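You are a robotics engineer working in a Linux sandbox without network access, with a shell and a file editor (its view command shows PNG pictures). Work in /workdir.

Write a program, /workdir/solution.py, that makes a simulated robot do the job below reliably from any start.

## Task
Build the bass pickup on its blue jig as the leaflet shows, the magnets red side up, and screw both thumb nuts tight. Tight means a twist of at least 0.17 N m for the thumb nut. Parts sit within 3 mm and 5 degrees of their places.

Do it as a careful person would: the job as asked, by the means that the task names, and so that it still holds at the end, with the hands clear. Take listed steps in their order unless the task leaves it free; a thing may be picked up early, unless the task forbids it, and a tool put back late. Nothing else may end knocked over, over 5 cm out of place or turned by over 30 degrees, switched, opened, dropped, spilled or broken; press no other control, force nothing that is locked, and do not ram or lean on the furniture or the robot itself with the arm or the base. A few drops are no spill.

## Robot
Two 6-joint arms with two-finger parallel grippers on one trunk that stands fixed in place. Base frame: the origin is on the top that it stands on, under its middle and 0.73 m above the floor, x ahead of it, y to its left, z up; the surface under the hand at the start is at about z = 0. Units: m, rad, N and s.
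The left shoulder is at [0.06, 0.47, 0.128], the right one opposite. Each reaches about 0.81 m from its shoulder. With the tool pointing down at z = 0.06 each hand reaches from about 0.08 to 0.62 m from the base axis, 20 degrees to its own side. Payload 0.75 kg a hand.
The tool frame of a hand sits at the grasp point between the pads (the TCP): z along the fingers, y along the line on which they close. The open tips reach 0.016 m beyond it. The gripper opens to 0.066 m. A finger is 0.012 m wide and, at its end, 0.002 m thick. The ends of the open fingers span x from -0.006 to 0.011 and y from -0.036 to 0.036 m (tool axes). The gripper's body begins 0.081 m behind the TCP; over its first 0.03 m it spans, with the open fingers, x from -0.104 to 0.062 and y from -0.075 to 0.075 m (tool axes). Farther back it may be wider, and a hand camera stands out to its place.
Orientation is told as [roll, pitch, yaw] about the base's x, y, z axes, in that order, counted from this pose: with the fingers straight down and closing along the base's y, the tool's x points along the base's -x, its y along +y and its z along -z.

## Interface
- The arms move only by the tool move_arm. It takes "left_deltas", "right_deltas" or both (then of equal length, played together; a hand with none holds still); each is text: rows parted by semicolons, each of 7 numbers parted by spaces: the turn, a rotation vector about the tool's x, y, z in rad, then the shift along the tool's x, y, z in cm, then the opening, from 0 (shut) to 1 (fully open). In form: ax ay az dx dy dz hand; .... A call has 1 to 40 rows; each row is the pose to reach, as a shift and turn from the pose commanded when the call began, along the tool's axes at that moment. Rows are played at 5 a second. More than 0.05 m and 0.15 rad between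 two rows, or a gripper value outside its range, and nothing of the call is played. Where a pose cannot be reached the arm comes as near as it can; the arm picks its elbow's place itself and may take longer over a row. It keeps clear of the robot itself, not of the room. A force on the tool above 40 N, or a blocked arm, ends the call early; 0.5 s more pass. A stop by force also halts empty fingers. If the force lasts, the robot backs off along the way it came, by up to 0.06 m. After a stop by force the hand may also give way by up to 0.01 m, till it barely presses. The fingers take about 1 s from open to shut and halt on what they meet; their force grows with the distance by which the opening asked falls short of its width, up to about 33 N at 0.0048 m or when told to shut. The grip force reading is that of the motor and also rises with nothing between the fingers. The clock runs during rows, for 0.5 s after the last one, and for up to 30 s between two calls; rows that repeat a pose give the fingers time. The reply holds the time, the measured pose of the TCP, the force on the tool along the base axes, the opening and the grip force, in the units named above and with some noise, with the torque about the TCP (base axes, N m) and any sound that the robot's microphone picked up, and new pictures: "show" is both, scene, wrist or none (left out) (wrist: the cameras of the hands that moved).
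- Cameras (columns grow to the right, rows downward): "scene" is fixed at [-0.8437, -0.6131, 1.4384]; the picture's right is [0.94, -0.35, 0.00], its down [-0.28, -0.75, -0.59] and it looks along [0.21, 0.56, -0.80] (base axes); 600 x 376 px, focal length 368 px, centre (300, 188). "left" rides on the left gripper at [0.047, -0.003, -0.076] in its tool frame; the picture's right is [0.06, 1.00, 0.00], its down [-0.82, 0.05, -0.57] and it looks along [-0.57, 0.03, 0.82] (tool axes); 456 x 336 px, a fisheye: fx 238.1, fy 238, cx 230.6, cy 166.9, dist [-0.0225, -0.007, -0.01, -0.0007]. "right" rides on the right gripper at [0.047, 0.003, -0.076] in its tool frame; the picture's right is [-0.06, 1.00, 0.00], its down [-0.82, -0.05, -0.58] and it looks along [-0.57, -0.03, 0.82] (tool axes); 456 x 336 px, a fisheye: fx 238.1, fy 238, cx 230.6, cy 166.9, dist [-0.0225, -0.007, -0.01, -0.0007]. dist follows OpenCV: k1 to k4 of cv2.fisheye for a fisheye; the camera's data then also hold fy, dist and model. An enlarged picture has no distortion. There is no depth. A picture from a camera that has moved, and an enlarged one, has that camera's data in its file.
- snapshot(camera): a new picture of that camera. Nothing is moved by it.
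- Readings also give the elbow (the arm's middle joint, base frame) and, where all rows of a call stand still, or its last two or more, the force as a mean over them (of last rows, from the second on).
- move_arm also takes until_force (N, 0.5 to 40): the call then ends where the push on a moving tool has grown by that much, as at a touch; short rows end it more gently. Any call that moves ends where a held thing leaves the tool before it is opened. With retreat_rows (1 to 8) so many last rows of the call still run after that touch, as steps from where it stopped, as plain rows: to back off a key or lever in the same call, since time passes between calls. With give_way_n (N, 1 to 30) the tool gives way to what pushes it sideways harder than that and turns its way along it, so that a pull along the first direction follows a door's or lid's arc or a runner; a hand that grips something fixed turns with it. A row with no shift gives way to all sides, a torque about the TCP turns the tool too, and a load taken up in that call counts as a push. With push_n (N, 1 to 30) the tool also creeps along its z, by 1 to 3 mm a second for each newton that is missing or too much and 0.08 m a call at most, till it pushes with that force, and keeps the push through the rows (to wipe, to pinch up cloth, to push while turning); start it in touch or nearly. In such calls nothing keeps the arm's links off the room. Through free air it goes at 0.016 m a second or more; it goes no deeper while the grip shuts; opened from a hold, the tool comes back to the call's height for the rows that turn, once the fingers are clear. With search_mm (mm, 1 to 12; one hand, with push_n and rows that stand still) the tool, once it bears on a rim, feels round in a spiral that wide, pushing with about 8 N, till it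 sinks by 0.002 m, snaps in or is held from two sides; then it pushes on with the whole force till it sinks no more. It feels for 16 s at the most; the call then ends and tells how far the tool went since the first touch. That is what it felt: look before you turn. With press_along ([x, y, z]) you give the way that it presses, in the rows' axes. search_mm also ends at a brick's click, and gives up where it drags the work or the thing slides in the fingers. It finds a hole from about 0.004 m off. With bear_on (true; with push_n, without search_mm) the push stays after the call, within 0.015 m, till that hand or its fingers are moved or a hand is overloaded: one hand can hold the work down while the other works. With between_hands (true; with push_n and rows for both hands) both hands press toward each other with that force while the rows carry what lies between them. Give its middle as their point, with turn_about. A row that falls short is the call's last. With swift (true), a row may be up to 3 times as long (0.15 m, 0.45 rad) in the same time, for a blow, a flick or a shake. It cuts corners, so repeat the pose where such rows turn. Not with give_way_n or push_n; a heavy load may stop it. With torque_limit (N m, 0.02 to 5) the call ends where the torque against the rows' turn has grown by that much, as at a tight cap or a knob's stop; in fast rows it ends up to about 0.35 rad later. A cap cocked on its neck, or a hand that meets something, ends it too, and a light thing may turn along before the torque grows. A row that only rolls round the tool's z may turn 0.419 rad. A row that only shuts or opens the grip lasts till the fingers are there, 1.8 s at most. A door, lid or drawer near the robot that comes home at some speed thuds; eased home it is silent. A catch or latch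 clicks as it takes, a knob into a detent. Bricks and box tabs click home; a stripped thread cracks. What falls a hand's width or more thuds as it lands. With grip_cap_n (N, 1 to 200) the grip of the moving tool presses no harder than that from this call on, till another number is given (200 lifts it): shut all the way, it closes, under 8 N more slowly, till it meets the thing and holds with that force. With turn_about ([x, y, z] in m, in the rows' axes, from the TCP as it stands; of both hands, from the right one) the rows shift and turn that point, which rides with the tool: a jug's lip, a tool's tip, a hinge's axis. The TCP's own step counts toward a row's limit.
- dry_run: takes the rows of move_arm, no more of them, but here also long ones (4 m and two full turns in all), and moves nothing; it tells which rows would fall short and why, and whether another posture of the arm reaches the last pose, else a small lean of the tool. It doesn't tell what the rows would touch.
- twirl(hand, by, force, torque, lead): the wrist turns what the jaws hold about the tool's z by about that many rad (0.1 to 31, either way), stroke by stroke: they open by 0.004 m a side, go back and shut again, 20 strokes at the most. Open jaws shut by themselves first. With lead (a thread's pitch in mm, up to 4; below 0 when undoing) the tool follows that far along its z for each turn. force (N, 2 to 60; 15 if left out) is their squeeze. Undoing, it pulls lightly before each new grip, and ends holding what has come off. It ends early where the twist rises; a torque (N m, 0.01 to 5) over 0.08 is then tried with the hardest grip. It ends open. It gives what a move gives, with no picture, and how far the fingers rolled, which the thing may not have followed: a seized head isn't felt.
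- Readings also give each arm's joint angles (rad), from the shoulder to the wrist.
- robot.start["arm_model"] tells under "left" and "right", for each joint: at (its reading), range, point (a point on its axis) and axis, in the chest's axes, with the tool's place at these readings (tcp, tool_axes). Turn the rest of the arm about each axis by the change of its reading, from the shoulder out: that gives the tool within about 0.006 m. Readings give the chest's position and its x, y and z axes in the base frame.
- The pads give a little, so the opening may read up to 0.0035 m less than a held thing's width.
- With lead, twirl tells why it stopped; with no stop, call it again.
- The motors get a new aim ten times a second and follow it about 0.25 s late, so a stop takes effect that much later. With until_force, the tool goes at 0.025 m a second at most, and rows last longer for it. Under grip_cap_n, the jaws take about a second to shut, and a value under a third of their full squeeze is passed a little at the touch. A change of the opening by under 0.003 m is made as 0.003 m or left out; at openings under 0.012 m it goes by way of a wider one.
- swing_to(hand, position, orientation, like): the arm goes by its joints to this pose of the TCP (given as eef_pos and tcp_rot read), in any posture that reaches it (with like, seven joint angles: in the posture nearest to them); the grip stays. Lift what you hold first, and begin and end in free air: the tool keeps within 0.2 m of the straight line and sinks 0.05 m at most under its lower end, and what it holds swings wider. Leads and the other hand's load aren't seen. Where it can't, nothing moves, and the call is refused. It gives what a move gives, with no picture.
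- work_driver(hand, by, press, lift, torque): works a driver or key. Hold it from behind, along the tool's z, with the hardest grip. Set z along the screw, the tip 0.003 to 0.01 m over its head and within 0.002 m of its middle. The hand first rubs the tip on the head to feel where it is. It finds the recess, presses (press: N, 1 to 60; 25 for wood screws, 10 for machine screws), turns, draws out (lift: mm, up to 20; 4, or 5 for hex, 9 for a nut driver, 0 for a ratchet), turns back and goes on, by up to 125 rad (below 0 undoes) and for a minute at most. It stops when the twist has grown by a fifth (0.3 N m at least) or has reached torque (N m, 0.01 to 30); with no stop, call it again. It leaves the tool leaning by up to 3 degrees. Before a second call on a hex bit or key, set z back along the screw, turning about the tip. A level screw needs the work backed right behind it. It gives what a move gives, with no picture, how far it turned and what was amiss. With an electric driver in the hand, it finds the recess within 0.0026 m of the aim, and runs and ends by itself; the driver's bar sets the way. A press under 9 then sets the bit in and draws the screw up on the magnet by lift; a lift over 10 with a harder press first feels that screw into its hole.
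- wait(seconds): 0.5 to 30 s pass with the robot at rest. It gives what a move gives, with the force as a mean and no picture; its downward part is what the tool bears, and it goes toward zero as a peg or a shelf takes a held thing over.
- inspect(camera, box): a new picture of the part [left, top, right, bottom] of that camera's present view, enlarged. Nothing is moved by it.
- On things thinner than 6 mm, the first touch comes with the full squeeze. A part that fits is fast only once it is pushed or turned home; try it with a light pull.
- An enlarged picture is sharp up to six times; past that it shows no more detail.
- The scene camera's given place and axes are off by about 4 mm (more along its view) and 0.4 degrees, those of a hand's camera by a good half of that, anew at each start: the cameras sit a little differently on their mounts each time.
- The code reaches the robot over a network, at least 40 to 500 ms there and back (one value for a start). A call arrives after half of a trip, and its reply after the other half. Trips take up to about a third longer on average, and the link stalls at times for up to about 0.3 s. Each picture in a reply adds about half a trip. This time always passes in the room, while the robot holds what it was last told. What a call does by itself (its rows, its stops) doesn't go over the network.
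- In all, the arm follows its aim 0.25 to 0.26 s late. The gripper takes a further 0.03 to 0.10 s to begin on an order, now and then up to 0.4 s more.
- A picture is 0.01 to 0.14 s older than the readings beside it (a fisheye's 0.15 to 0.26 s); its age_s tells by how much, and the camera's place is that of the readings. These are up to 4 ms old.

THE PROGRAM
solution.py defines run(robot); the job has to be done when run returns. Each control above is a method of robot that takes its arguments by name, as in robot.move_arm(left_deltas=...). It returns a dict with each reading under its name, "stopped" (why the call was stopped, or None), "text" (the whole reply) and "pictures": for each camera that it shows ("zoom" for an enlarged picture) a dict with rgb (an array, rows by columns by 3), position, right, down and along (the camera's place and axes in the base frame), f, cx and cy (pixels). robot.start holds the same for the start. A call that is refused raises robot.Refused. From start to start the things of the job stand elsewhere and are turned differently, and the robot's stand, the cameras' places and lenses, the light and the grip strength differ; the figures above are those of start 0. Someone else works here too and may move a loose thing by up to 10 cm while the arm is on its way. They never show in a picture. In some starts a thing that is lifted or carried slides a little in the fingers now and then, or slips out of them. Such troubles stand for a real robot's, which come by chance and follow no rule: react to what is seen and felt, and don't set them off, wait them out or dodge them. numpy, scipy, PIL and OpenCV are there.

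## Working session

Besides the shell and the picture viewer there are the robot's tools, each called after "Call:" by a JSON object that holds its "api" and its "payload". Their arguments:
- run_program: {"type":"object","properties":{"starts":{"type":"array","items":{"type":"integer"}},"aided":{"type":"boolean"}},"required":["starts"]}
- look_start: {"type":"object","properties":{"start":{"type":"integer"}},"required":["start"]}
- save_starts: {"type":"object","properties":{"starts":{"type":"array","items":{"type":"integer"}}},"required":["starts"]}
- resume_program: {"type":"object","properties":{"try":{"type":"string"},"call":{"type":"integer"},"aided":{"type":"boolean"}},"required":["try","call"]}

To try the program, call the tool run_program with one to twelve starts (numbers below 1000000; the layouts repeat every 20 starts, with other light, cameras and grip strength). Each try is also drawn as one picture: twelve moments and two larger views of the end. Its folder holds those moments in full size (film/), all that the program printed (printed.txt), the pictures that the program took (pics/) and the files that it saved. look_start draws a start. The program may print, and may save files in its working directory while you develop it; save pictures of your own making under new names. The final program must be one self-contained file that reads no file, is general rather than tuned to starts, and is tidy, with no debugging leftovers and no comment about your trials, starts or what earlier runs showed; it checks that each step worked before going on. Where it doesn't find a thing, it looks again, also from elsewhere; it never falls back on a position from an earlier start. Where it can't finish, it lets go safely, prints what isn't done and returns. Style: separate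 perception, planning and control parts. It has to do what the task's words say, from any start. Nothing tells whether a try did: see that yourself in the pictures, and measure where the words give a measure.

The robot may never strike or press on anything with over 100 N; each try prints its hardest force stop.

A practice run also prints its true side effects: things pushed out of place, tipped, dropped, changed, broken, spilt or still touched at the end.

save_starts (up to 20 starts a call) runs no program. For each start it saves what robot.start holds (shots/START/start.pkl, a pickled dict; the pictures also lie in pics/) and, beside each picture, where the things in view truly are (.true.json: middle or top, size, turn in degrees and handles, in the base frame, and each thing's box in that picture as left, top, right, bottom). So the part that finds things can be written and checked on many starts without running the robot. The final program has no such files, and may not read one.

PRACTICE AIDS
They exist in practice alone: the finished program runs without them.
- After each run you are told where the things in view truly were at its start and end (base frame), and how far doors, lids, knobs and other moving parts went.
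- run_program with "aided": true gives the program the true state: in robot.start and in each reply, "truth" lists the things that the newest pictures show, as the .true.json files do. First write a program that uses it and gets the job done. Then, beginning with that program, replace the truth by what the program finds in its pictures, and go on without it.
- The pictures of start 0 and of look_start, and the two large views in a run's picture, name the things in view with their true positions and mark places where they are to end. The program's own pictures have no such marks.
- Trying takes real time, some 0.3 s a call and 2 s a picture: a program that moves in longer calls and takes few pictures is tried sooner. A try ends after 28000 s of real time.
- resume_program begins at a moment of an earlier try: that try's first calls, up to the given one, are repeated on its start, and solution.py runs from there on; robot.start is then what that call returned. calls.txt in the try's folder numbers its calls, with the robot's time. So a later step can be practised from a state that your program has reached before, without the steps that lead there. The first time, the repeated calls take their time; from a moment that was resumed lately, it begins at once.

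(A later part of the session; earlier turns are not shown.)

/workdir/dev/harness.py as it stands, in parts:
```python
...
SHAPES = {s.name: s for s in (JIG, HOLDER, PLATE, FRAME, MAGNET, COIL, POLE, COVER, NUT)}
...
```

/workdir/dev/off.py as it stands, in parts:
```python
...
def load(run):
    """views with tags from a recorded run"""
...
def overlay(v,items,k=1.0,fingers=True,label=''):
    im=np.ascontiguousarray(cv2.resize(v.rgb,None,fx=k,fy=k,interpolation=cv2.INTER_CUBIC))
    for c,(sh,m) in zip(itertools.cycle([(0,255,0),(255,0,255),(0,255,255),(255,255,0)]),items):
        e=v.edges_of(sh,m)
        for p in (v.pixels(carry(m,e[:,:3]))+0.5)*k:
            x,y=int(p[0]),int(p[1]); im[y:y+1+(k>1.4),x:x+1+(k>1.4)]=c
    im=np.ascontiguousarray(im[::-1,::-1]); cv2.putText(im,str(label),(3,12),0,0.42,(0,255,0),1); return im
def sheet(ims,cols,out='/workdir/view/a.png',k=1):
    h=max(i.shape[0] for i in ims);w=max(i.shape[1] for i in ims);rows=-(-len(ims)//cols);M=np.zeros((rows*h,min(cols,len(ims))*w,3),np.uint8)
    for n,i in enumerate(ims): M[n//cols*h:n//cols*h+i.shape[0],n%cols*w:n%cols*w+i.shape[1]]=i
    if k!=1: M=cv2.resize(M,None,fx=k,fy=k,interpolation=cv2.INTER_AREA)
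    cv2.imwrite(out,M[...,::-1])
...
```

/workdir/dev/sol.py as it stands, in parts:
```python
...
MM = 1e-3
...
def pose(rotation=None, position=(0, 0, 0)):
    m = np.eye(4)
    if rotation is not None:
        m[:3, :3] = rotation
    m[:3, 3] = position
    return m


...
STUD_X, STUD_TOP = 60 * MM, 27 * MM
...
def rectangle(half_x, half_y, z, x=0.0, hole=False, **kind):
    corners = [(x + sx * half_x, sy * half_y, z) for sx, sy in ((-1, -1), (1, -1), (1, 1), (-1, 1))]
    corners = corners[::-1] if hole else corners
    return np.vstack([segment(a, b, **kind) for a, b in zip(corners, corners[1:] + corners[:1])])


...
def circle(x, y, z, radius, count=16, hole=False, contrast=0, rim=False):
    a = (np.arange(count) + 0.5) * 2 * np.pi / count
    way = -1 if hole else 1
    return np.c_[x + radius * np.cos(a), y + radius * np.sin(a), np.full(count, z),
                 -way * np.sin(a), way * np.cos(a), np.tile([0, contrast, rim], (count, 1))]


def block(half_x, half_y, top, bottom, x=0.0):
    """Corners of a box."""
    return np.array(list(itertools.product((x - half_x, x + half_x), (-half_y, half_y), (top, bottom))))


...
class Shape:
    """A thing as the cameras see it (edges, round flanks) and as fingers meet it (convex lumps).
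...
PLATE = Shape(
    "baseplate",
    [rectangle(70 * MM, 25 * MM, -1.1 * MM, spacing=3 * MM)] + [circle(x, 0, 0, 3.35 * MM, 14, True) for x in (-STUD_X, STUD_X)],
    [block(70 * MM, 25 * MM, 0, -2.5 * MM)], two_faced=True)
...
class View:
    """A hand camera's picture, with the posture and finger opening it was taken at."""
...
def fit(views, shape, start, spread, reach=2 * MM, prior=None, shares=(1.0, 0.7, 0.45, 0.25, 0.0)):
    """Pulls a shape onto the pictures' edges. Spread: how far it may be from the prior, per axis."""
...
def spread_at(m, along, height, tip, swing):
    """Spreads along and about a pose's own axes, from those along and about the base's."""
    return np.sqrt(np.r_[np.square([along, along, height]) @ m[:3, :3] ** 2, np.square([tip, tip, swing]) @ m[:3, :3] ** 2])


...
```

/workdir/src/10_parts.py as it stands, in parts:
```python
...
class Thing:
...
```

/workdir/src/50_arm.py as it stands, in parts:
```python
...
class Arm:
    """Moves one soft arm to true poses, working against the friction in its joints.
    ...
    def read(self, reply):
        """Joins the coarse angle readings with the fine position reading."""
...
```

```bash
cd /workdir; cat src/70_job.py; cat dev/harness.py; cat build.py
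```

```text
# ======================================================================================
# The job
# ======================================================================================

class Builder:
    """Fills the seats one by one, checking each step and trying anew where one fails."""

    ATTEMPTS = 10

    def __init__(self, robot):
        self.robot = robot
        self.crew = Crew(robot)
        self.bench, self.planner = self.crew.bench, self.crew.planner
        self.scout = Scout(self.crew)

    def prepare(self):
        self.scout.calibrate()
        self.scout.survey([FRAME, COVER, PLATE, COIL, MAGNET, NUT, POLE])

    def fill(self, seat):
        for attempt in range(self.ATTEMPTS):
            self.planner.unrest = 0.15 * attempt
            part, move = self._next_move(seat, attempt)
            say("MOVE", seat.shape.name, attempt, part.middle * 1e3, describe(self, move))  # dev
            arm = self.crew.arms[move.linkage]
            if not self._pick(arm, part, move):
                continue
            if move.seat is None:
                self._set_down(arm, part.shape, move)
            elif self._build_in(arm, move):
                self.bench.built.append(seat)
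                return
        raise Failure("the %s did not go in" % seat.shape.name)

    def _next_move(self, seat, attempt):
        """The handiest loose part for the seat and its move; the bench is searched while there is none."""
        place = carry(self.bench.jig, seat.offset[:3, 3])
        for stagger in (0.05, -0.05, 0.0, None):
            parts = [part for part in self.bench.loose if part.shape is seat.shape]
            parts.sort(key=lambda part: turns_needed(part.shape, part.pose) + np.linalg.norm(part.middle - place))
            for part in parts:
                move = self.planner.plan(part, seat)
                if move:
                    return part, move
                self.scout.forget(part)
            if stagger is not None:
                self.scout.survey([seat.shape], stagger, self.bench.safe_height())
        raise Failure("no %s was found where a hand can take it" % seat.shape.name)

    # ---- taking and putting down ----

    def _pick(self, arm, part, move):
        """Looks at the part from close by, takes it and lifts it."""
        shape, grasp, m = part.shape, move.grasp, move.pick.pose
        standoff = arm.linkage.joints_for(m @ grasp.tool @ shift(z=-STANDOFF))
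        if not self.crew.travel(arm, standoff, move.pick.opening):
            return False
        found = self.scout.sight_part(arm, part, m)
        if found is None:
            self.scout.forget(part)
            self.scout.search_around(shape, part.middle, 0.11)
            return False
        part.pose = self.bench.grounded(shape, found.pose)
        change = difference(m, part.pose)
        if np.linalg.norm(change[:3]) > 6 * MM or np.linalg.norm(change[3:]) > 8 * DEG:
            return False
        target = found.pose @ grasp.tool
        yaw = 0.1 if shape.is_round else 0.02
        above = target @ shift(z=-7 * MM)
        arm.straight(above, free=True)
        arm.settle(above, FINGERTIP, 1.2 * MM, 2 * MM, yaw, 4)
        arm.straight(target, 5 * MM)
        arm.settle(target, FINGERTIP, 0.9 * MM, 0.6 * MM, yaw, 5)
        if gap(arm.tool @ shift(*FINGERTIP), target @ shift(*FINGERTIP)) < 2.5 * MM:
            arm.grip(0)
            say("  gripped", arm.width * 1e3, arm.reply[arm.side + "_grip_force"], difference(target, arm.tool) * 1e3)  # dev
            if arm.holds(grasp.width):
                self.bench.loose.remove(part)
                arm.straight(raised(arm.tool, LIFT), 7 * MM)
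                return self._still_holds(arm, shape, grasp)
            arm.grip(move.pick.opening)
        arm.straight(target @ shift(z=-STANDOFF))
        return False

    def _still_holds(self, arm, shape, grasp):
        """Whether the part is still in the hand; if not, it is looked for below."""
        if arm.holds(grasp.width):
            return True
        say("  LOST", arm.width * 1e3)  # dev
        self.scout.search_around(shape, carry(arm.tool, FINGERTIP), 0.11, self.bench.safe_height())
        return False

    def _carry(self, arm, shape, grasp, tool):
        for _ in range(3):
            arrived = self.crew.travel(arm, arm.linkage.joints_for(tool), load=Thing(shape, inverse(grasp.tool)))
            if not self._still_holds(arm, shape, grasp):
                return False
            if arrived:
                break
        return True

    def _let_go(self, arm, opening):
        arm.grip(opening)
        arm.straight(arm.tool @ shift(z=-STANDOFF), 7 * MM)

    def _set_down(self, arm, shape, move):
        """Stands the held part on a free spot."""
        m, grasp = move.place.pose, move.grasp
        if not self._carry(arm, shape, grasp, raised(m @ grasp.tool, 12 * MM)):
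            return
        held = inverse(grasp.tool)
        held = self.scout.sight_held(arm.look_at(carry(arm.tool @ held, shape.corners), 8 * MM), shape, held, 5 * MM)
        above = raised(m @ inverse(held), 4 * MM)
        arm.straight(above, 5 * MM, free=True)
        arm.settle(above, held[:3, 3], 3 * MM, 1.5 * MM, 0.1, 3)
        for _ in range(4):
            height = arm.tool[2, 3]
            arm.dip(2.5 * MM)
            if height - arm.tool[2, 3] < 1.2 * MM:
                break
        say("  set down", (arm.tool @ held)[:3, 3] * 1e3, m[:3, 3] * 1e3)  # dev
        arm.play([arm.q] * 2)
        self.bench.loose.append(Thing(shape, self.bench.grounded(shape, shape.squared(arm.tool @ held))))
        self._let_go(arm, move.place.opening)

    # ---- building in ----

    def _build_in(self, arm, move):
        """Carries the held part to its seat, sets it in and checks that it sits there."""
        seat, grasp = move.seat, move.grasp
        offset = inverse(self.bench.jig) @ move.place.pose
        if not self._carry(arm, seat.shape, grasp, raised(move.place.pose @ grasp.tool, seat.entry + HOVER)):
            return False
        jig, held = self.scout.sight_fit(arm, seat, self.bench.jig, inverse(grasp.tool), 5 * MM)
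        for _ in range(5):
            arm.straight(jig @ shift(z=seat.entry + 2.5 * MM) @ offset @ inverse(held), 5 * MM, free=True)
            if not self._still_holds(arm, seat.shape, grasp):
                return False
            jig, held = self.scout.sight_fit(arm, seat, jig, held, 1.5 * MM)
            if self._insert(arm, move, jig, offset, held):
                break
        if seat.shape is NUT:
            return self._screw_on(arm, move, jig, offset, held)
        self._let_go(arm, move.place.opening)
        found, off = self.scout.sight_seated(arm, seat, jig, jig @ offset)
        if found.score > 0.25 and np.linalg.norm(off[:3]) < 1.5 * MM and np.linalg.norm(off[3:]) < 3 * DEG:
            return True
        if found.score > Scout.SURE:
            self.bench.loose.append(found)
        else:
            self.scout.search_around(seat.shape, found.middle, 0.06, self.bench.safe_height())
        return False

    def _insert(self, arm, move, jig, offset, held):
        """Lines the part up just above its guide and lowers it in; tells whether it went in."""
        seat, shape = move.seat, move.seat.shape

        def tool_at(height):
            return jig @ shift(z=height) @ offset @ inverse(held)

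        def height():
            return (inverse(jig) @ arm.tool @ held)[2, 3] - offset[2, 3]

        release = max(0.0, move.place.drop + (offset @ move.grasp.tool - offset @ inverse(held))[2, 3])
        q = arm.linkage.joints_for(tool_at(seat.entry))
        if q is None:
            return False
        foot = carry(held, (0, 0, shape.lowest(np.eye(4))))
        arm.settle(arm.linkage.true_tool(q + arm.shoulder_turn(2.2 * MM)), foot, 0.7 * MM, 1.2 * MM, 0.5 * MM / shape.radius, 5)
        for _ in range(3):
            arm.feel_in(-jig[:3, 2], 3 * MM, 4)
            say("  in", height() * 1e3, release * 1e3, difference(tool_at(height()), arm.tool) * 1e3)  # dev
            if height() < release + 1.5 * MM or height() > seat.entry - 2 * MM:
                break
        return height() < max(release + 2 * MM, seat.entry - seat.catch)

    def _screw_on(self, arm, move, jig, offset, held):
        raise Failure("nut")

    def finish(self):
        for arm in self.crew.arms.values():
            self.crew.park(arm)


def run(robot):
    builder = Builder(robot)
    try:
        builder.prepare()
        for seat in SEATS:
            builder.fill(seat)
    except Failure as failure:
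        print("Not finished:", failure)
    builder.finish()
# ---------------- dev harness (not part of the final program) ----------------
import pickle as _pk, time as _time, traceback as _tb, io as _io, sys as _sys, os as _os, base64 as _b64, zlib as _zl
SLIPS = []; SHOWN = []
class Rec:
    """Records every call and reply."""
    def __init__(s, robot):
        s._r = robot; s.start = robot.start; s.Refused = robot.Refused; s.log = [('start', {}, robot.start)]; s.truth = robot.start.get('truth'); s.n = 0; s.t = 0
    def __getattr__(s, name):
        f = getattr(s._r, name)
        def call(**kw):
            r = f(**kw); s.n += 1; s.t = r.get('time', s.t)
            s.log.append((name, kw, r))
            if r.get('truth'): s.truth = r['truth']
            return r
        return call
    def mark(s, tag, **kw): s.log.append(('mark', dict(tag=tag, **kw), {}))
_OUT = None; REC = None
def _fmt(a):
    if isinstance(a, (float, np.floating)): return '%.2f' % a
    if isinstance(a, np.ndarray): return '[' + ' '.join('%.1f' % v for v in a.ravel()) + ']'
    if isinstance(a, (list, tuple)): return '(' + ' '.join(_fmt(v) for v in a) + ')'
    return str(a)
def say(*a):
    if REC is None: print(*map(_fmt, a)); return
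    print('[%d %.0fs]' % (REC.n, REC.t), *map(_fmt, a), file=_OUT); _OUT.flush()
SHAPES = {s.name: s for s in (JIG, HOLDER, PLATE, FRAME, MAGNET, COIL, POLE, COVER, NUT)}
def show(view, *found):
    """Saves the view with the fitted edges drawn on it, and what is needed to fit it again."""
    if REC is None: return
    im = np.ascontiguousarray(view.rgb.copy())
    for c, f in zip([(0, 255, 0), (255, 0, 255), (0, 255, 255)], found):
        if f is None: continue
        keep = view.others; view.others = [o for o in keep if o.shape is not f.shape or gap(o.pose, f.pose) > 0.004]
        for p in view.pixels(carry(f.pose, view.edges_of(f.shape, f.pose)[:, :3])).round().astype(int): im[p[1], p[0]] = c
        view.others = keep
    im = np.ascontiguousarray(im[::-1, ::-1]); cv2.putText(im, '%d %s' % (REC.n, ' '.join('%.2f' % f.score for f in found if f)), (3, 12), 0, 0.42, (0, 255, 0), 1)
    _os.makedirs('o', exist_ok=True); cv2.imwrite('o/%04d.png' % REC.n, im[..., ::-1])
    SHOWN.append(dict(n=REC.n, errors=view.linkage.errors, others=[(o.shape.name, o.pose) for o in view.others], found=[(f.shape.name, f.pose) for f in found if f]))
def describe(b, m):
    t0, t1 = m.pick.pose @ m.grasp.tool, m.place.pose @ m.grasp.tool
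    return [b.crew.arms[m.linkage].side, 'seat' if m.seat else 'SPOT', 'cost', m.cost, 'lean', (np.pi - tilt(t0)) / DEG, (np.pi - tilt(t1)) / DEG, 'open', m.pick.opening * 1e3, 'drop', m.place.drop * 1e3, t1[:3, 3] * 1e3]
def state_of(b):
    T = lambda ts: [(t.shape.name, t.pose) for t in ts]
    return dict(arms=[dict(errors=a.linkage.errors, bias=a.bias, aim=a.aim, sent=a.sent, opening=a.opening, out=a in b.crew.out) for a in b.crew.arms.values()],
                jig=b.bench.jig, fixed=T(b.bench.fixed), loose=T(b.bench.loose), built=len(b.bench.built), spots=b.bench.free_spots)
def restore(b, st, reply=None):
    T = lambda ts: [Thing(SHAPES[n], m) for n, m in ts]
    for a, d in zip(b.crew.arms.values(), st['arms']):
        a.linkage.errors, a.bias, a.aim, a.sent, a.opening = d['errors'], d['bias'].copy(), d['aim'].copy(), d['sent'], d['opening']
        if not d['out']: b.crew.out.discard(a)
        if reply is not None: a.read(reply)
    b.bench.jig, b.bench.fixed, b.bench.loose, b.bench.built, b.bench.free_spots = st['jig'], T(st['fixed']), T(st['loose']), SEATS[:st['built']], st['spots']
TRIES = 10; RESUME = None; LAST = 17; BODY = None; STATES = {}
def _body(robot):
    Builder.ATTEMPTS = TRIES
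    if RESUME:
        start, n, st = _pk.loads(_zl.decompress(_b64.b64decode(RESUME))); reply = robot.start
        if 'left_eef_pos' not in reply: reply = st['reply']
        robot.start = start; robot.n = n; robot.log[0] = ('start', {}, start); robot.log.append(('resume', dict(n=n), reply)); b = Builder(robot); restore(b, st, reply)
    else:
        b = Builder(robot); b.prepare()
    if BODY: return BODY(b)
    try:
        for seat in SEATS[len(b.bench.built):LAST]:
            STATES[robot.n] = dict(state_of(b), reply=[r for _, _, r in robot.log if 'left_eef_pos' in r][-1]); say('=== STATE', len(b.bench.built))
            _pk.dump(STATES, open('states.pkl', 'wb'))
            b.fill(seat)
    except Failure as failure:
        say('FAILURE', failure); print('Not finished:', failure)
    STATES[robot.n] = dict(state_of(b), reply=[r for _, _, r in robot.log if 'left_eef_pos' in r][-1]); say('=== STATE', len(b.bench.built))
    b.finish()
def run(robot):
    global _OUT, REC
    _OUT = open('dev.txt', 'w'); REC = Rec(robot); t = _time.time()
    try: _body(REC)
    except Exception: say(_tb.format_exc()); print(_tb.format_exc()[-600:])
    say('real %.0f s, cpu %.0f s' % (_time.time() - t, _time.process_time()))
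    _pk.dump(REC.log, open('log.pkl', 'wb')); _pk.dump((SLIPS, SHOWN), open('extra.pkl', 'wb')); _pk.dump(STATES, open('states.pkl', 'wb'))
"""build.py final | build.py [last=N] [resume=RUN:CALL] [extra.py]"""
import sys,glob,re,pickle,base64,zlib
src=''.join(open(f).read() for f in sorted(glob.glob('/workdir/src/*.py')))
har=open('/workdir/dev/harness.py').read()
open('/workdir/dev/sol.py','w').write(src+'\n\n'+har)
if sys.argv[1:]==['final']:
    out=''.join(l for l in src.splitlines(True) if not l.rstrip().endswith('# dev'))
else:
    out=src+'\n\n'+har
    for a in sys.argv[1:]:
        if a.startswith('last='): out+='\nLAST = %d\n'%int(a[5:])
        elif a.startswith('tries='): out+='\nTRIES = %d\n'%int(a[6:])
        elif a.startswith('resume='):
            run,n=a[7:].split(':');d=glob.glob('/workdir/runs/'+run+'*')[0]
            start=dict(pickle.load(open(d+'/log.pkl','rb'))[0][2]);st=pickle.load(open(d+'/states.pkl','rb'))[int(n)]
            start['pictures']={k:dict(p,rgb=p['rgb']*0) for k,p in start['pictures'].items()}
            out+='\nRESUME = %r\n'%base64.b64encode(zlib.compress(pickle.dumps((start,int(n),st))))
        else: out+='\n\n'+open(a).read()
open('/workdir/solution.py','w').write(out)
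```

```bash
cd /workdir; for s in 5 7; do echo ==== $s; grep -v landmark runs/014_start$s/dev.txt | cut -c1-330 | head -70; done
```

```text
==== 5
[3 5s]  spot spacer frame (0.92 0.53 0.52 0.43) 0.96 [312.3 250.6 24.4]
[19 38s]  spot jig (0.84 0.51 0.44 0.32) 0.94 [326.1 35.0 39.8]
[29 62s]  spot wooden holder (0.75 0.70 0.61 0.56) 0.98 [374.6 -197.6 16.2]
[48 109s] calibrated ((spacer frame [321.4 241.7 28.0]) (jig [328.1 36.4 40.0]) (wooden holder [375.1 -175.2 20.0])) ([-5.4 -5.4 -4.2 -0.9 -24.5 -14.7 0.9 -0.5 -0.8 -0.1 -1.3 -0.1 207.8 230.2 15.1] [-18.8 -6.5 -2.9 55.8 -40.2 -19.9 -0.1 -0.5 -0.6 -0.1 -1.2 -0.2 118.8 241.9 44.3])
[92 180s]  stock spacer frame ((0.97 321 242 24) (0.64 321 260 24) (0.59 322 223 23))
[92 180s]  stock pickup cover ((0.89 454 83 20) (0.57 458 101 20) (0.53 450 64 20))
[92 180s]  stock baseplate ((0.90 236 241 21) (0.50 353 12 6) (0.24 356 -16 11))
[92 180s]  stock wound coil ((0.87 475 -219 23) (0.83 275 -165 26) (0.66 477 -239 23) (0.62 287 -151 26))
[92 180s]  stock bar magnet ((0.86 395 206 23) (0.83 395 276 23) (0.49 231 -187 10) (0.41 247 238 16))
[92 180s]  stock thumb nut ((0.70 204 31 23) (0.68 197 -27 22) (0.50 281 -180 11) (0.39 530 -163 12))
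[92 180s]  stock pole piece ((0.77 170 -97 11) (0.70 322 -230 24) (0.69 186 -202 23) (0.63 362 -333 24) (0.61 448 -114 23) (0.58 202 -177 24) (0.58 438 -241 25) (0.51 522 -168 29) (0.45 288 -187 30) (0.40 232 -149 17))
[92 180s] === STATE 0
[92 180s] MOVE baseplate 0 [236.4 241.2 21.2] (left seat cost 0.07 lean 0.00 0.00 open 64.00 drop 2.75 [328.1 32.9 53.7])
[94 210s]   sight baseplate 0.88 19 [0.0 -0.6 -0.5 -0.0 0.1 -4.2]
[103 230s]  stock baseplate ((0.69 236 241 21) (0.55 236 254 23) (0.32 236 272 22))
[103 230s] MOVE baseplate 1 [236.5 241.2 21.3] (left seat cost 0.14 lean 0.00 0.00 open 64.00 drop 2.75 [328.1 40.0 53.7])
[106 241s]   sight baseplate 0.92 22 [-1.0 0.2 -0.7 -0.0 -0.1 2.4]
[107 243s]    settle 0 True [-0.3 -0.8 1.6 -4.3 -3.3 -0.9]
[109 246s]    settle 1 True [0.1 0.2 0.2 2.7 1.7 2.0]
[110 248s]   gripped 49.40 30.30 [-0.2 -0.3 0.2 4.0 0.6 0.4]
[113 252s]   held baseplate 0.96 18 [0.2 -0.2 -0.1 0.5 12.1 1.6]
[113 252s]   stack jig 0.98 78 [-2.3 -0.1 -1.1 0.3 2.0 1.4]
[115 255s]   held baseplate 0.96 18 [0.0 0.1 -0.1 -0.0 1.0 0.8]
[115 255s]   stack jig 0.99 76 [-0.2 0.0 -0.2 0.9 0.4 0.5]
[115 255s]    settle 0 True [-0.6 -0.1 1.1 -5.7 -3.9 -2.4]
[116 260s] left STOP stopped in row 2 (left hand): it sank and bears again, or is held from two sides; the commanded pose is now the measured one ()
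[116 260s]    felt (stopped: stopped in row 2 (left hand): it sank and bears again, or is held from two sides; the commanded pose is now the measured one the left tool went since the first touch: [-0.0009, 0.0005, -0.0186] stopped in row 2 (left hand): it sank and bears again, or is held from two sides; the commanded pose is now
[116 260s]   in 7.13 2.63 [0.9 -0.5 0.1 8.6 16.1 -3.6]
[117 269s] left STOP stopped in row 2 (left hand): it sank and bears again, or is held from two sides; the commanded pose is now the measured one ()
[117 269s]    felt (stopped: stopped in row 2 (left hand): it sank and bears again, or is held from two sides; the commanded pose is now the measured one the left tool went since the first touch: [0.0, -0.0007, -0.0044] stopped in row 2 (left hand): it sank and bears again, or is held from two sides; the commanded pose is now th
[117 269s]   in 2.60 2.63 [1.7 -0.4 -0.0 -4.7 -15.4 0.8]
[120 272s]   stack jig 0.89 140 [0.3 -0.1 0.2 -1.5 1.3 0.4]
[120 272s]   seated baseplate 0.97 8 [0.0 -0.0 11.0 -0.2 -5.6 5.1]
[120 272s] FAILURE the baseplate did not go in
[120 272s] === STATE 0
[123 279s] real 429 s, cpu 56 s
==== 7
[3 6s]  spot spacer frame (0.82 0.47 0.47 0.25) 0.86 [315.2 288.0 27.6]
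[19 38s]  spot jig (0.83 0.46 0.20 0.08) 0.93 [319.8 85.6 41.4]
[29 62s]  spot wooden holder (0.89 0.58 0.36 0.28) 0.98 [374.0 -131.6 20.9]
[48 111s] calibrated ((spacer frame [313.5 290.3 28.0]) (jig [318.3 85.6 40.3]) (wooden holder [364.9 -126.7 20.0])) ([3.1 -1.0 -1.1 -5.5 1.3 23.6 0.5 -0.8 -1.3 -0.6 0.8 -7.7 186.1 355.4 0.9] [-12.1 0.4 -3.9 34.0 10.2 -23.6 -0.2 0.7 -0.3 -0.9 -0.7 2.9 69.3 411.0 -426.4])
[92 182s]  stock spacer frame ((0.94 314 290 24) (0.63 314 271 24) (0.61 314 309 24))
[92 182s]  stock pickup cover ((0.85 460 70 19) (0.45 458 51 19) (0.45 463 89 20))
[92 182s]  stock baseplate ((0.92 229 290 21) (0.67 314 288 20) (0.44 316 242 10))
[92 182s]  stock wound coil ((0.90 351 -230 22) (0.86 451 -68 24) (0.71 370 -231 22) (0.70 332 -229 22))
[92 182s]  stock bar magnet ((0.80 386 325 22) (0.76 386 255 22) (0.34 361 -316 7) (0.31 513 278 21))
[92 182s]  stock thumb nut ((0.79 184 -24 25) (0.77 190 117 24) (0.39 278 -348 32) (0.35 275 -100 13))
[92 182s]  stock pole piece ((0.76 280 -217 24) (0.74 388 175 24) (0.71 452 -118 23) (0.68 401 -268 24) (0.50 222 -138 22) (0.46 268 -100 19) (0.43 275 -99 16) (0.41 221 -101 17) (0.40 211 -101 19) (0.39 275 -351 29))
[92 182s] === STATE 0
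[92 182s] MOVE baseplate 0 [228.7 290.2 21.1] (left seat cost 0.28 lean 9.00 9.00 open 64.00 drop 3.69 [318.3 80.1 53.3])
[95 213s]   sight baseplate 0.95 22 [0.1 0.1 -0.6 0.0 -0.0 2.1]
[97 216s]    settle 1 True [-0.3 0.6 -1.7 7.9 9.6 2.6]
[103 225s]    settle 5 False [-0.9 1.2 -0.7 10.2 8.9 7.0]
[104 227s]   gripped 49.10 33.30 [-0.3 0.8 -1.1 -10.3 -7.2 6.6]
[107 232s]   held baseplate 0.88 21 [0.8 -0.1 -1.5 0.6 13.0 3.4]
[107 232s]   stack jig 0.94 85 [0.7 -0.0 -1.0 -0.2 1.3 -0.3]
[109 234s]   held baseplate 0.90 20 [0.0 0.0 -0.1 -0.5 1.3 0.3]
[109 234s]   stack jig 0.96 79 [-0.1 -0.2 -0.3 -0.2 1.0 -1.3]
[109 234s]    settle 0 True [0.3 -0.4 -0.5 -6.6 -1.7 -4.2]
[110 245s] left STOP stopped in row 2 (left hand): it sank and bears again, or is held from two sides; the commanded pose is now the measured one ()
[110 245s]    felt (stopped: stopped in row 2 (left hand): it sank and bears again, or is held from two sides; the commanded pose is now the measured one the left tool went since the first touch: [-0.0003, 0.0029, -0.011] stopped in row 2 (left hand): it sank and bears again, or is held from two sides; the commanded pose is now 
[110 245s]   in 14.20 2.19 [0.3 1.2 0.0 1.0 -2.2 -0.8]
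[111 252s] left STOP stopped in row 2 (left hand): it sank and bears again, or is held from two sides; the commanded pose is now the measured one ()
[111 252s]    felt (stopped: stopped in row 2 (left hand): it sank and bears again, or is held from two sides; the commanded pose is now the measured one the left tool went since the first touch: [-0.0002, 0.0001, -0.0134] stopped in row 2 (left hand): it sank and bears again, or is held from two sides; the commanded pose is now
[111 252s]   in 0.76 2.19 [0.5 0.9 0.1 0.0 4.9 -1.3]
[114 256s]   stack jig 0.90 120 [0.1 0.2 -0.2 -1.3 1.0 0.3]
[114 256s]   seated baseplate 0.87 8 [-0.1 -0.4 0.4 -0.2 1.7 -0.7]
[114 256s] === STATE 1
[114 256s] MOVE spacer frame 0 [313.6 290.1 24.0] (left seat cost 0.01 lean 0.00 0.00 open 64.00 drop 0.00 [318.3 89.1 60.3])
[118 266s]   sight spacer frame 0.97 366 [0.0 -0.1 -0.2 -0.1 0.8 2.4]
[120 269s]    settle 1 True [0.6 0.1 0.7 1.3 -3.0 -4.2]
[123 274s]    settle 2 True [0.4 0.1 -0.1 0.8 -3.2 -0.6]
[124 276s]   gripped 48.80 32.80 [0.2 0.2 -0.2 -1.6 1.5 -0.5]
[127 280s]   held spacer frame 0.84 353 [-0.4 0.0 -0.1 2.3 3.2 -1.2]
[127 280s]   stack jig 0.88 68 [2.6 0.1 -0.5 -0.0 0.3 2.4]
[129 282s]   held spacer frame 0.87 354 [0.0 0.0 -0.1 -0.3 0.6 0.0]
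[129 282s]   stack jig 0.84 76 [0.6 0.1 -0.6 0.1 0.9 0.3]
[132 287s]    settle 3 True [-0.2 0.6 -0.4 7.3 -9.0 -1.6]
[133 297s] left STOP stopped in row 2 (left hand): it sank and bears again, or is held from two sides; the commanded pose is now the measured one ()
[133 297s]    felt (stopped: stopped in row 2 (left hand): it sank and bears again, or is held from two sides; the commanded pose is now the measured one the left tool went since the first touch: [-0.0004, 0.0041, -0.013] stopped in row 2 (left hand): it sank and bears again, or is held from two sides; the commanded pose is now 
[133 297s]   in 10.93 0.00 [-3.0 -0.5 0.0 -8.8 10.7 2.2]
[134 303s] left STOP stopped in row 2 (left hand): it sank and bears again, or is held from two sides; the commanded pose is now the measured one ()
[134 303s]    felt (stopped: stopped in row 2 (left hand): it sank and bears again, or is held from two sides; the commanded pose is now the measured one the left tool went since the first touch: [-0.0001, 0.0004, -0.0055] stopped in row 2 (left hand): it sank and bears again, or is held from two sides; the commanded pose is now
[134 303s]   in 5.32 0.00 [-2.8 -0.8 0.0 -9.1 7.5 5.2]
[135 311s] left STOP stopped in row 2 (left hand): it sank and bears again, or is held from two sides; the commanded pose is now the measured one ()
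[135 311s]    felt (stopped: stopped in row 2 (left hand): it sank and bears again, or is held from two sides; the commanded pose is now the measured one the left tool went since the first touch: [-0.0004, 0.0, -0.0065] stopped in row 2 (left hand): it sank and bears again, or is held from two sides; the commanded pose is now th
[135 311s]   in -1.18 0.00 [-2.7 -0.6 0.1 -1.8 33.8 9.2]
[138 315s]   stack jig 0.86 143 [-4.0 0.2 0.2 0.1 1.5 1.1]
[138 315s]   seated spacer frame 0.94 354 [1.3 0.3 -0.6 -0.1 1.7 -4.5]
[138 315s] MOVE spacer frame 1 [318.7 84.2 46.2] (left seat cost 1.46 lean 0.10 0.00 open 64.00 drop 4.06 [318.3 89.1 62.8])
[141 323s]   sight spacer frame 0.95 350 [-0.9 0.0 -0.8 0.5 0.9 2.6]
[143 326s]    settle 1 True [-0.4 0.3 0.0 -1.1 -5.1 3.1]
[146 331s]    settle 2 True [0.8 0.4 0.0 8.0 -0.3 -0.7]
[147 333s]   gripped 48.80 32.80 [-0.2 -0.3 0.1 -1.5 -7.5 -0.5]
[149 339s] left STOP stopped in row 16 (left hand): the held thing left the tool; the commanded pose is now the measured one ()
[149 339s]   LOST 0.00
[157 355s]  stock spacer frame ((0.17 370 31 5) (0.12 357 49 61) (0.11 388 73 44))
[157 355s] FAILURE the spacer frame did not go in
[157 355s] === STATE 1
[159 363s] real 566 s, cpu 59 s
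```

```bash
cd /workdir; cat dev/ov.py; python3 dev/ov.py 014_start7 127 129 138 107; cat dev/off.py | head -40
```

```text
import sys,glob,cv2,numpy as np
run=glob.glob('/workdir/runs/'+sys.argv[1]+'*')[0];ims=[]
for a in sys.argv[2:]:
    if '-' in a: lo,hi=map(int,a.split('-'));fs=[f for f in sorted(glob.glob(run+'/o/*.png')) if lo<=int(f[-8:-4])<=hi]
    else: fs=[run+'/o/%04d.png'%int(a)]
    ims+=[cv2.imread(f) for f in fs]
cols=min(len(ims),3 if len(ims)<=6 else 4);h=max(i.shape[0] for i in ims);w=max(i.shape[1] for i in ims);M=np.zeros((-(-len(ims)//cols)*h,cols*w,3),np.uint8)
for n,i in enumerate(ims): M[n//cols*h:n//cols*h+i.shape[0],n%cols*w:n%cols*w+i.shape[1]]=i
if M.shape[1]>1400: M=cv2.resize(M,None,fx=1400/M.shape[1],fy=1400/M.shape[1],interpolation=cv2.INTER_AREA)
cv2.imwrite('/workdir/view/a.png',M)
import sys,pickle,glob; sys.path.insert(0,'/workdir/dev')
from sol import *
np.set_printoptions(linewidth=200,suppress=True,precision=2)
def truth_of(things,name): return [t for t in things if t['name']==name]
def top_pose(t): return shift(t['centre'][0], t['centre'][1], t['foot_top_z'][1]) @ rot_z(t['yaw'] * DEG)
def load(run):
    """views with tags from a recorded run"""
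    log=pickle.load(open(f'/workdir/runs/{run}/log.pkl','rb'));st=log[0][2]
    class R: start=st
    arms={s:Arm(R,s) for s in('left','right')};V=[];tag=None;n=0;mk={}
    for name,kw,r in log[1:]:
        if name=='mark': tag=kw['tag'];mk=kw;continue
        n+=1
        if 'left_eef_pos' in r:
            for a in arms.values(): a.read(r)
        if name in('inspect','snapshot') and kw['camera']!='scene':
            a=arms[kw['camera']];pic=list(r['pictures'].values())[0]
            v=View(pic,a.linkage,a.q.copy(),a.width);v.tag=tag;v.side=a.side;v.truth=r.get('truth');v.n=n;v.mark=mk;V.append(v)
    return st,arms,V
def overlay(v,items,k=1.0,fingers=True,label=''):
    im=np.ascontiguousarray(cv2.resize(v.rgb,None,fx=k,fy=k,interpolation=cv2.INTER_CUBIC))
    for c,(sh,m) in zip(itertools.cycle([(0,255,0),(255,0,255),(0,255,255),(255,255,0)]),items):
        e=v.edges_of(sh,m)
        for p in (v.pixels(carry(m,e[:,:3]))+0.5)*k:
            x,y=int(p[0]),int(p[1]); im[y:y+1+(k>1.4),x:x+1+(k>1.4)]=c
    im=np.ascontiguousarray(im[::-1,::-1]); cv2.putText(im,str(label),(3,12),0,0.42,(0,255,0),1); return im
def sheet(ims,cols,out='/workdir/view/a.png',k=1):
    h=max(i.shape[0] for i in ims);w=max(i.shape[1] for i in ims);rows=-(-len(ims)//cols);M=np.zeros((rows*h,min(cols,len(ims))*w,3),np.uint8)
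    for n,i in enumerate(ims): M[n//cols*h:n//cols*h+i.shape[0],n%cols*w:n%cols*w+i.shape[1]]=i
    if k!=1: M=cv2.resize(M,None,fx=k,fy=k,interpolation=cv2.INTER_AREA)
    cv2.imwrite(out,M[...,::-1])
def ortho(v,z,x0,x1,y0,y1,res=0.25*MM):
    X,Y=np.meshgrid(np.arange(x1,x0,-res),np.arange(y1,y0,-res),indexing='ij')
    px=v.pixels(np.dstack([X,Y,np.full_like(X,z)]));im=sample(v.rgb,px);im[~v.lens.holds(px)]=0;return im
```

View /workdir/view/a.png

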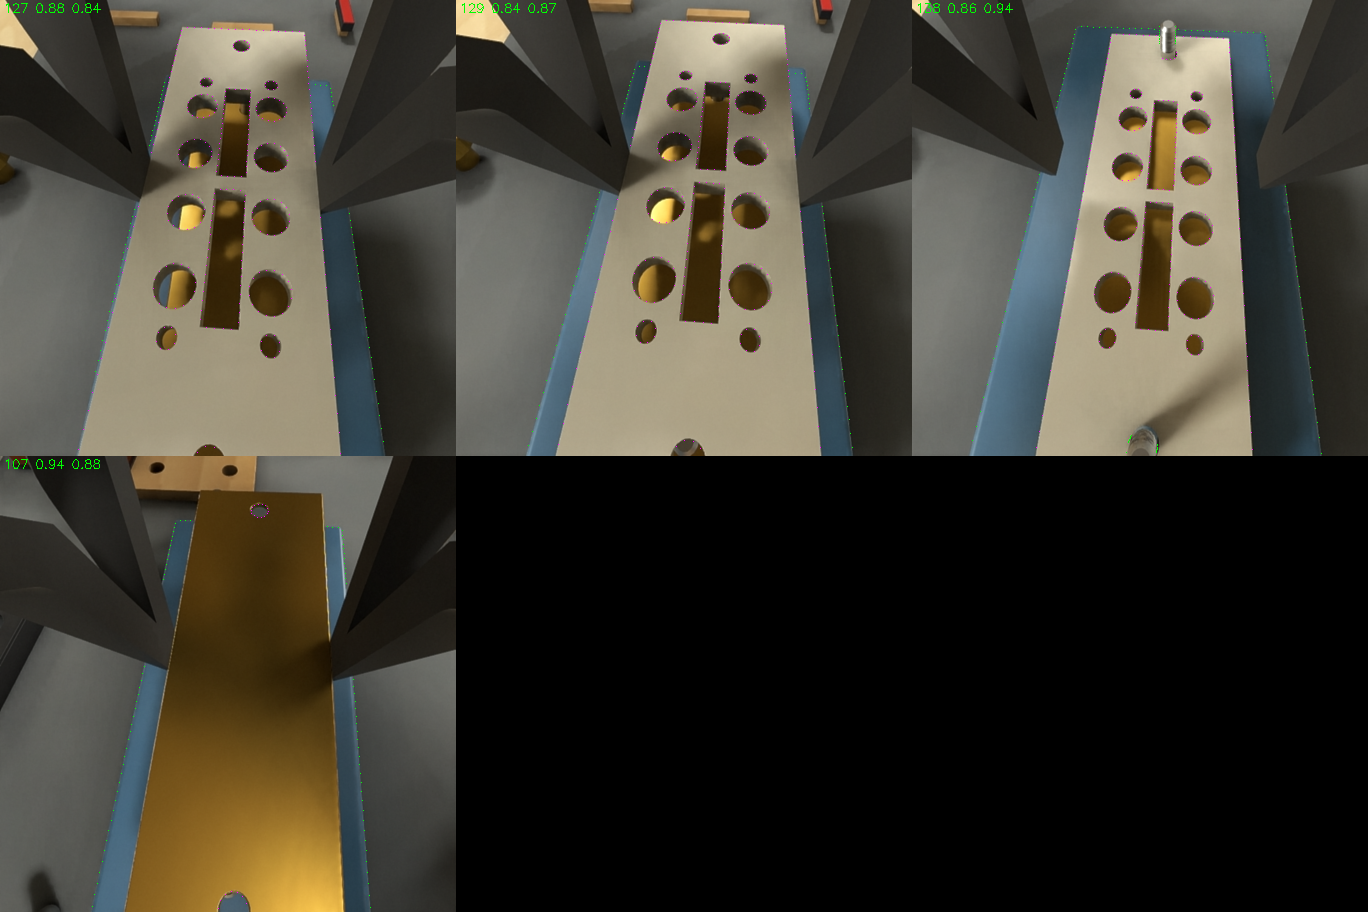

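```bash
cd /workdir; cat > dev/re.py <<'EOF'
EOF
rm dev/re.py; cat > dev/rv.py <<'EOF'
"""Rebuild views of a recorded run: V=views(run) -> {call: View}"""
from off import *
import os
def views(run):
    d=glob.glob('/workdir/runs/'+run+'*')[0]
    log=pickle.load(open(d+'/log.pkl','rb'));st=log[0][2]
    class R: start=st
    arms={s:Arm(R,s) for s in('left','right')};V={};n=0
    shown={s['n']:s for s in pickle.load(open(d+'/extra.pkl','rb'))[1]}
    for name,kw,r in log[1:]:
        if name=='mark': continue
        if name=='resume': n=kw['n']
        else: n+=1
        if 'left_eef_pos' in r:
            for a in arms.values(): a.read(r)
        if name in('inspect','snapshot') and n in shown:
            a=arms[kw['camera']];pic=list(r['pictures'].values())[0];s=shown[n]
            a.linkage.errors=s['errors']
            v=View(pic,a.linkage,a.q.copy(),a.width);v.side=a.side;v.truth=r.get('truth');v.n=n
            v.others=[Thing(SHAPES[k],m) for k,m in s['others']];v.found=[(SHAPES[k],m) for k,m in s['found']];V[n]=v
    return V
EOF
python3 build.py last=8 >/dev/null; cd dev; cat > b.py <<'EOF'
from rv import *
V=views('014_start7')
ims=[]
for n in (129,138):
    v=V[n];print(n,v.found[0][1][:3,3]*1e3, [t['centre'] for t in v.truth if 'jig' in t['name']])
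    ims.append(overlay(v,v.found[:1],3)[:400,250:1150])
sheet(ims,1)
EOF
python3 b.py
```

```text
129 [318.44  82.33  39.16] []
138 [318.63  86.35  39.37] []
```

View /workdir/view/a.png

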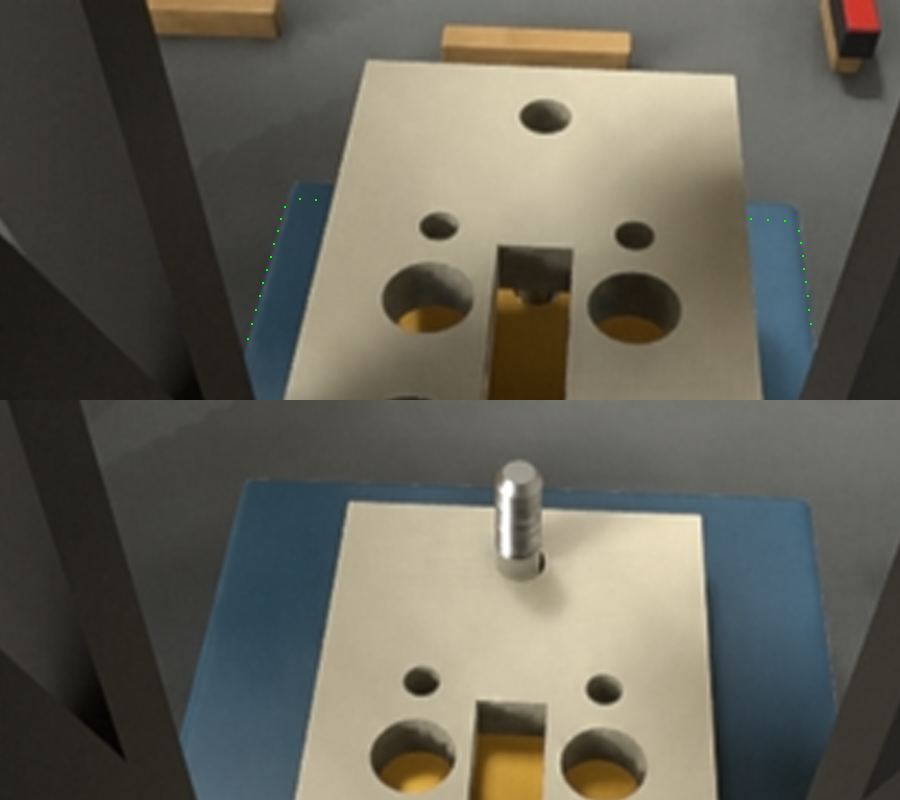

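```bash
cd /workdir/dev; cat > b.py <<'EOF'
from rv import *
import sol
def mk(kind):
    if kind=='top': e=[rectangle(70*MM,25*MM,0,spacing=3*MM)]
    else: e=[rectangle(kind[0]*MM+45*MM,kind[0]*MM,z*MM,spacing=3*MM,rim=True) for z in kind[1]]
    return Shape('baseplate',e+[circle(x,0,0,3.35*MM,14,True) for x in(-STUD_X,STUD_X)],[block(70*MM,25*MM,0,-2.5*MM)],two_faced=True)
for run in ('014_start7','014_start5','013_start5','013_start6','013_start7'):
  V=views(run)
  for n,v in V.items():
    for i,(sh,m) in enumerate(v.found):
      if sh is PLATE and (len(v.found)==1 or (i==1 and v.width>0.052)):
        out=[]
        v.others=[o for o in v.others if o.shape is not PLATE]
        for kind in ('top',(25,(0,-2.5)),(25,(-0.4,-2.1))):
            s=mk(kind);f=fit([v],s,m,spread_at(m,3*MM,6*MM,0.01,0.05),2*MM);f=fit([v],s,f.pose,spread_at(m,3*MM,6*MM,0.01,0.05),1*MM)
            out.append('%.2f %3d z %.2f'%(f.score,f.count,f.pose[2,3]*1e3-(v.found[0][1][2,3]*1e3 if len(v.found)==2 else 0)))
        print(run,n,len(v.found),' | '.join(out),[t['foot_top_z'] for t in v.truth if t['name']=='baseplate'])
EOF
python3 b.py
```

```text
014_start7 95 1 0.88 129 z 21.15 | 0.88 129 z 21.15 | 0.89 111 z 21.57 [[0.02, 0.023]]
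014_start7 114 2 0.93 108 z 0.53 | 0.93 108 z 0.53 | 0.92  99 z 1.03 [[0.04, 0.043]]
014_start5 94 1 0.88 124 z 21.27 | 0.88 124 z 21.27 | 0.89 106 z 21.74 [[0.02, 0.023]]
014_start5 106 1 0.90 127 z 21.42 | 0.90 127 z 21.42 | 0.87 110 z 21.64 [[0.02, 0.023]]
014_start5 120 2 0.44 117 z 11.57 | 0.44 117 z 11.57 | 0.32  54 z 13.44 [[0.04, 0.043]]
013_start5 94 1 0.87 126 z 21.05 | 0.87 126 z 21.05 | 0.89 107 z 21.54 [[0.02, 0.023]]
013_start5 133 2 0.92 110 z 3.51 | 0.92 110 z 3.51 | 0.94  98 z 3.95 [[0.04, 0.043]]
013_start6 94 1 0.91 118 z 21.77 | 0.91 118 z 21.77 | 0.96  56 z 21.67 [[0.02, 0.023]]
013_start6 119 2 0.94 107 z 4.17 | 0.94 107 z 4.17 | 0.96  48 z 3.61 [[0.04, 0.043]]
013_start6 123 1 0.89 108 z 39.05 | 0.89 108 z 39.05 | 1.00   1 z 38.47 [[0.04, 0.043]]
013_start6 148 2 0.84 110 z 16.83 | 0.84 110 z 16.83 | 0.82  96 z 17.26 [[0.053, 0.057]]
013_start6 150 1 0.89 105 z 54.73 | 0.89 105 z 54.73 | 0.90  47 z 54.63 [[0.053, 0.057]]
013_start6 174 2 0.97 108 z 4.14 | 0.97 108 z 4.14 | 0.97  95 z 4.54 [[0.04, 0.043]]
013_start6 176 1 0.95  98 z 40.40 | 0.95  98 z 40.40 | 0.94  42 z 40.51 [[0.04, 0.043]]
013_start6 198 2 0.94 106 z 18.37 | 0.94 106 z 18.37 | 0.93  49 z 18.12 [[0.054, 0.057]]
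013_start6 202 1 0.95 116 z 54.61 | 0.95 116 z 54.61 | 0.96 100 z 55.05 [[0.054, 0.057]]
013_start6 220 2 0.94 117 z 3.90 | 0.94 117 z 3.90 | 0.94 103 z 4.26 [[0.04, 0.043]]
013_start7 95 1 0.87 129 z 21.25 | 0.87 129 z 21.25 | 0.89 111 z 21.72 [[0.02, 0.023]]
013_start7 122 2 0.92 115 z 3.64 | 0.92 115 z 3.64 | 0.90 101 z 3.86 [[0.04, 0.043]]
```

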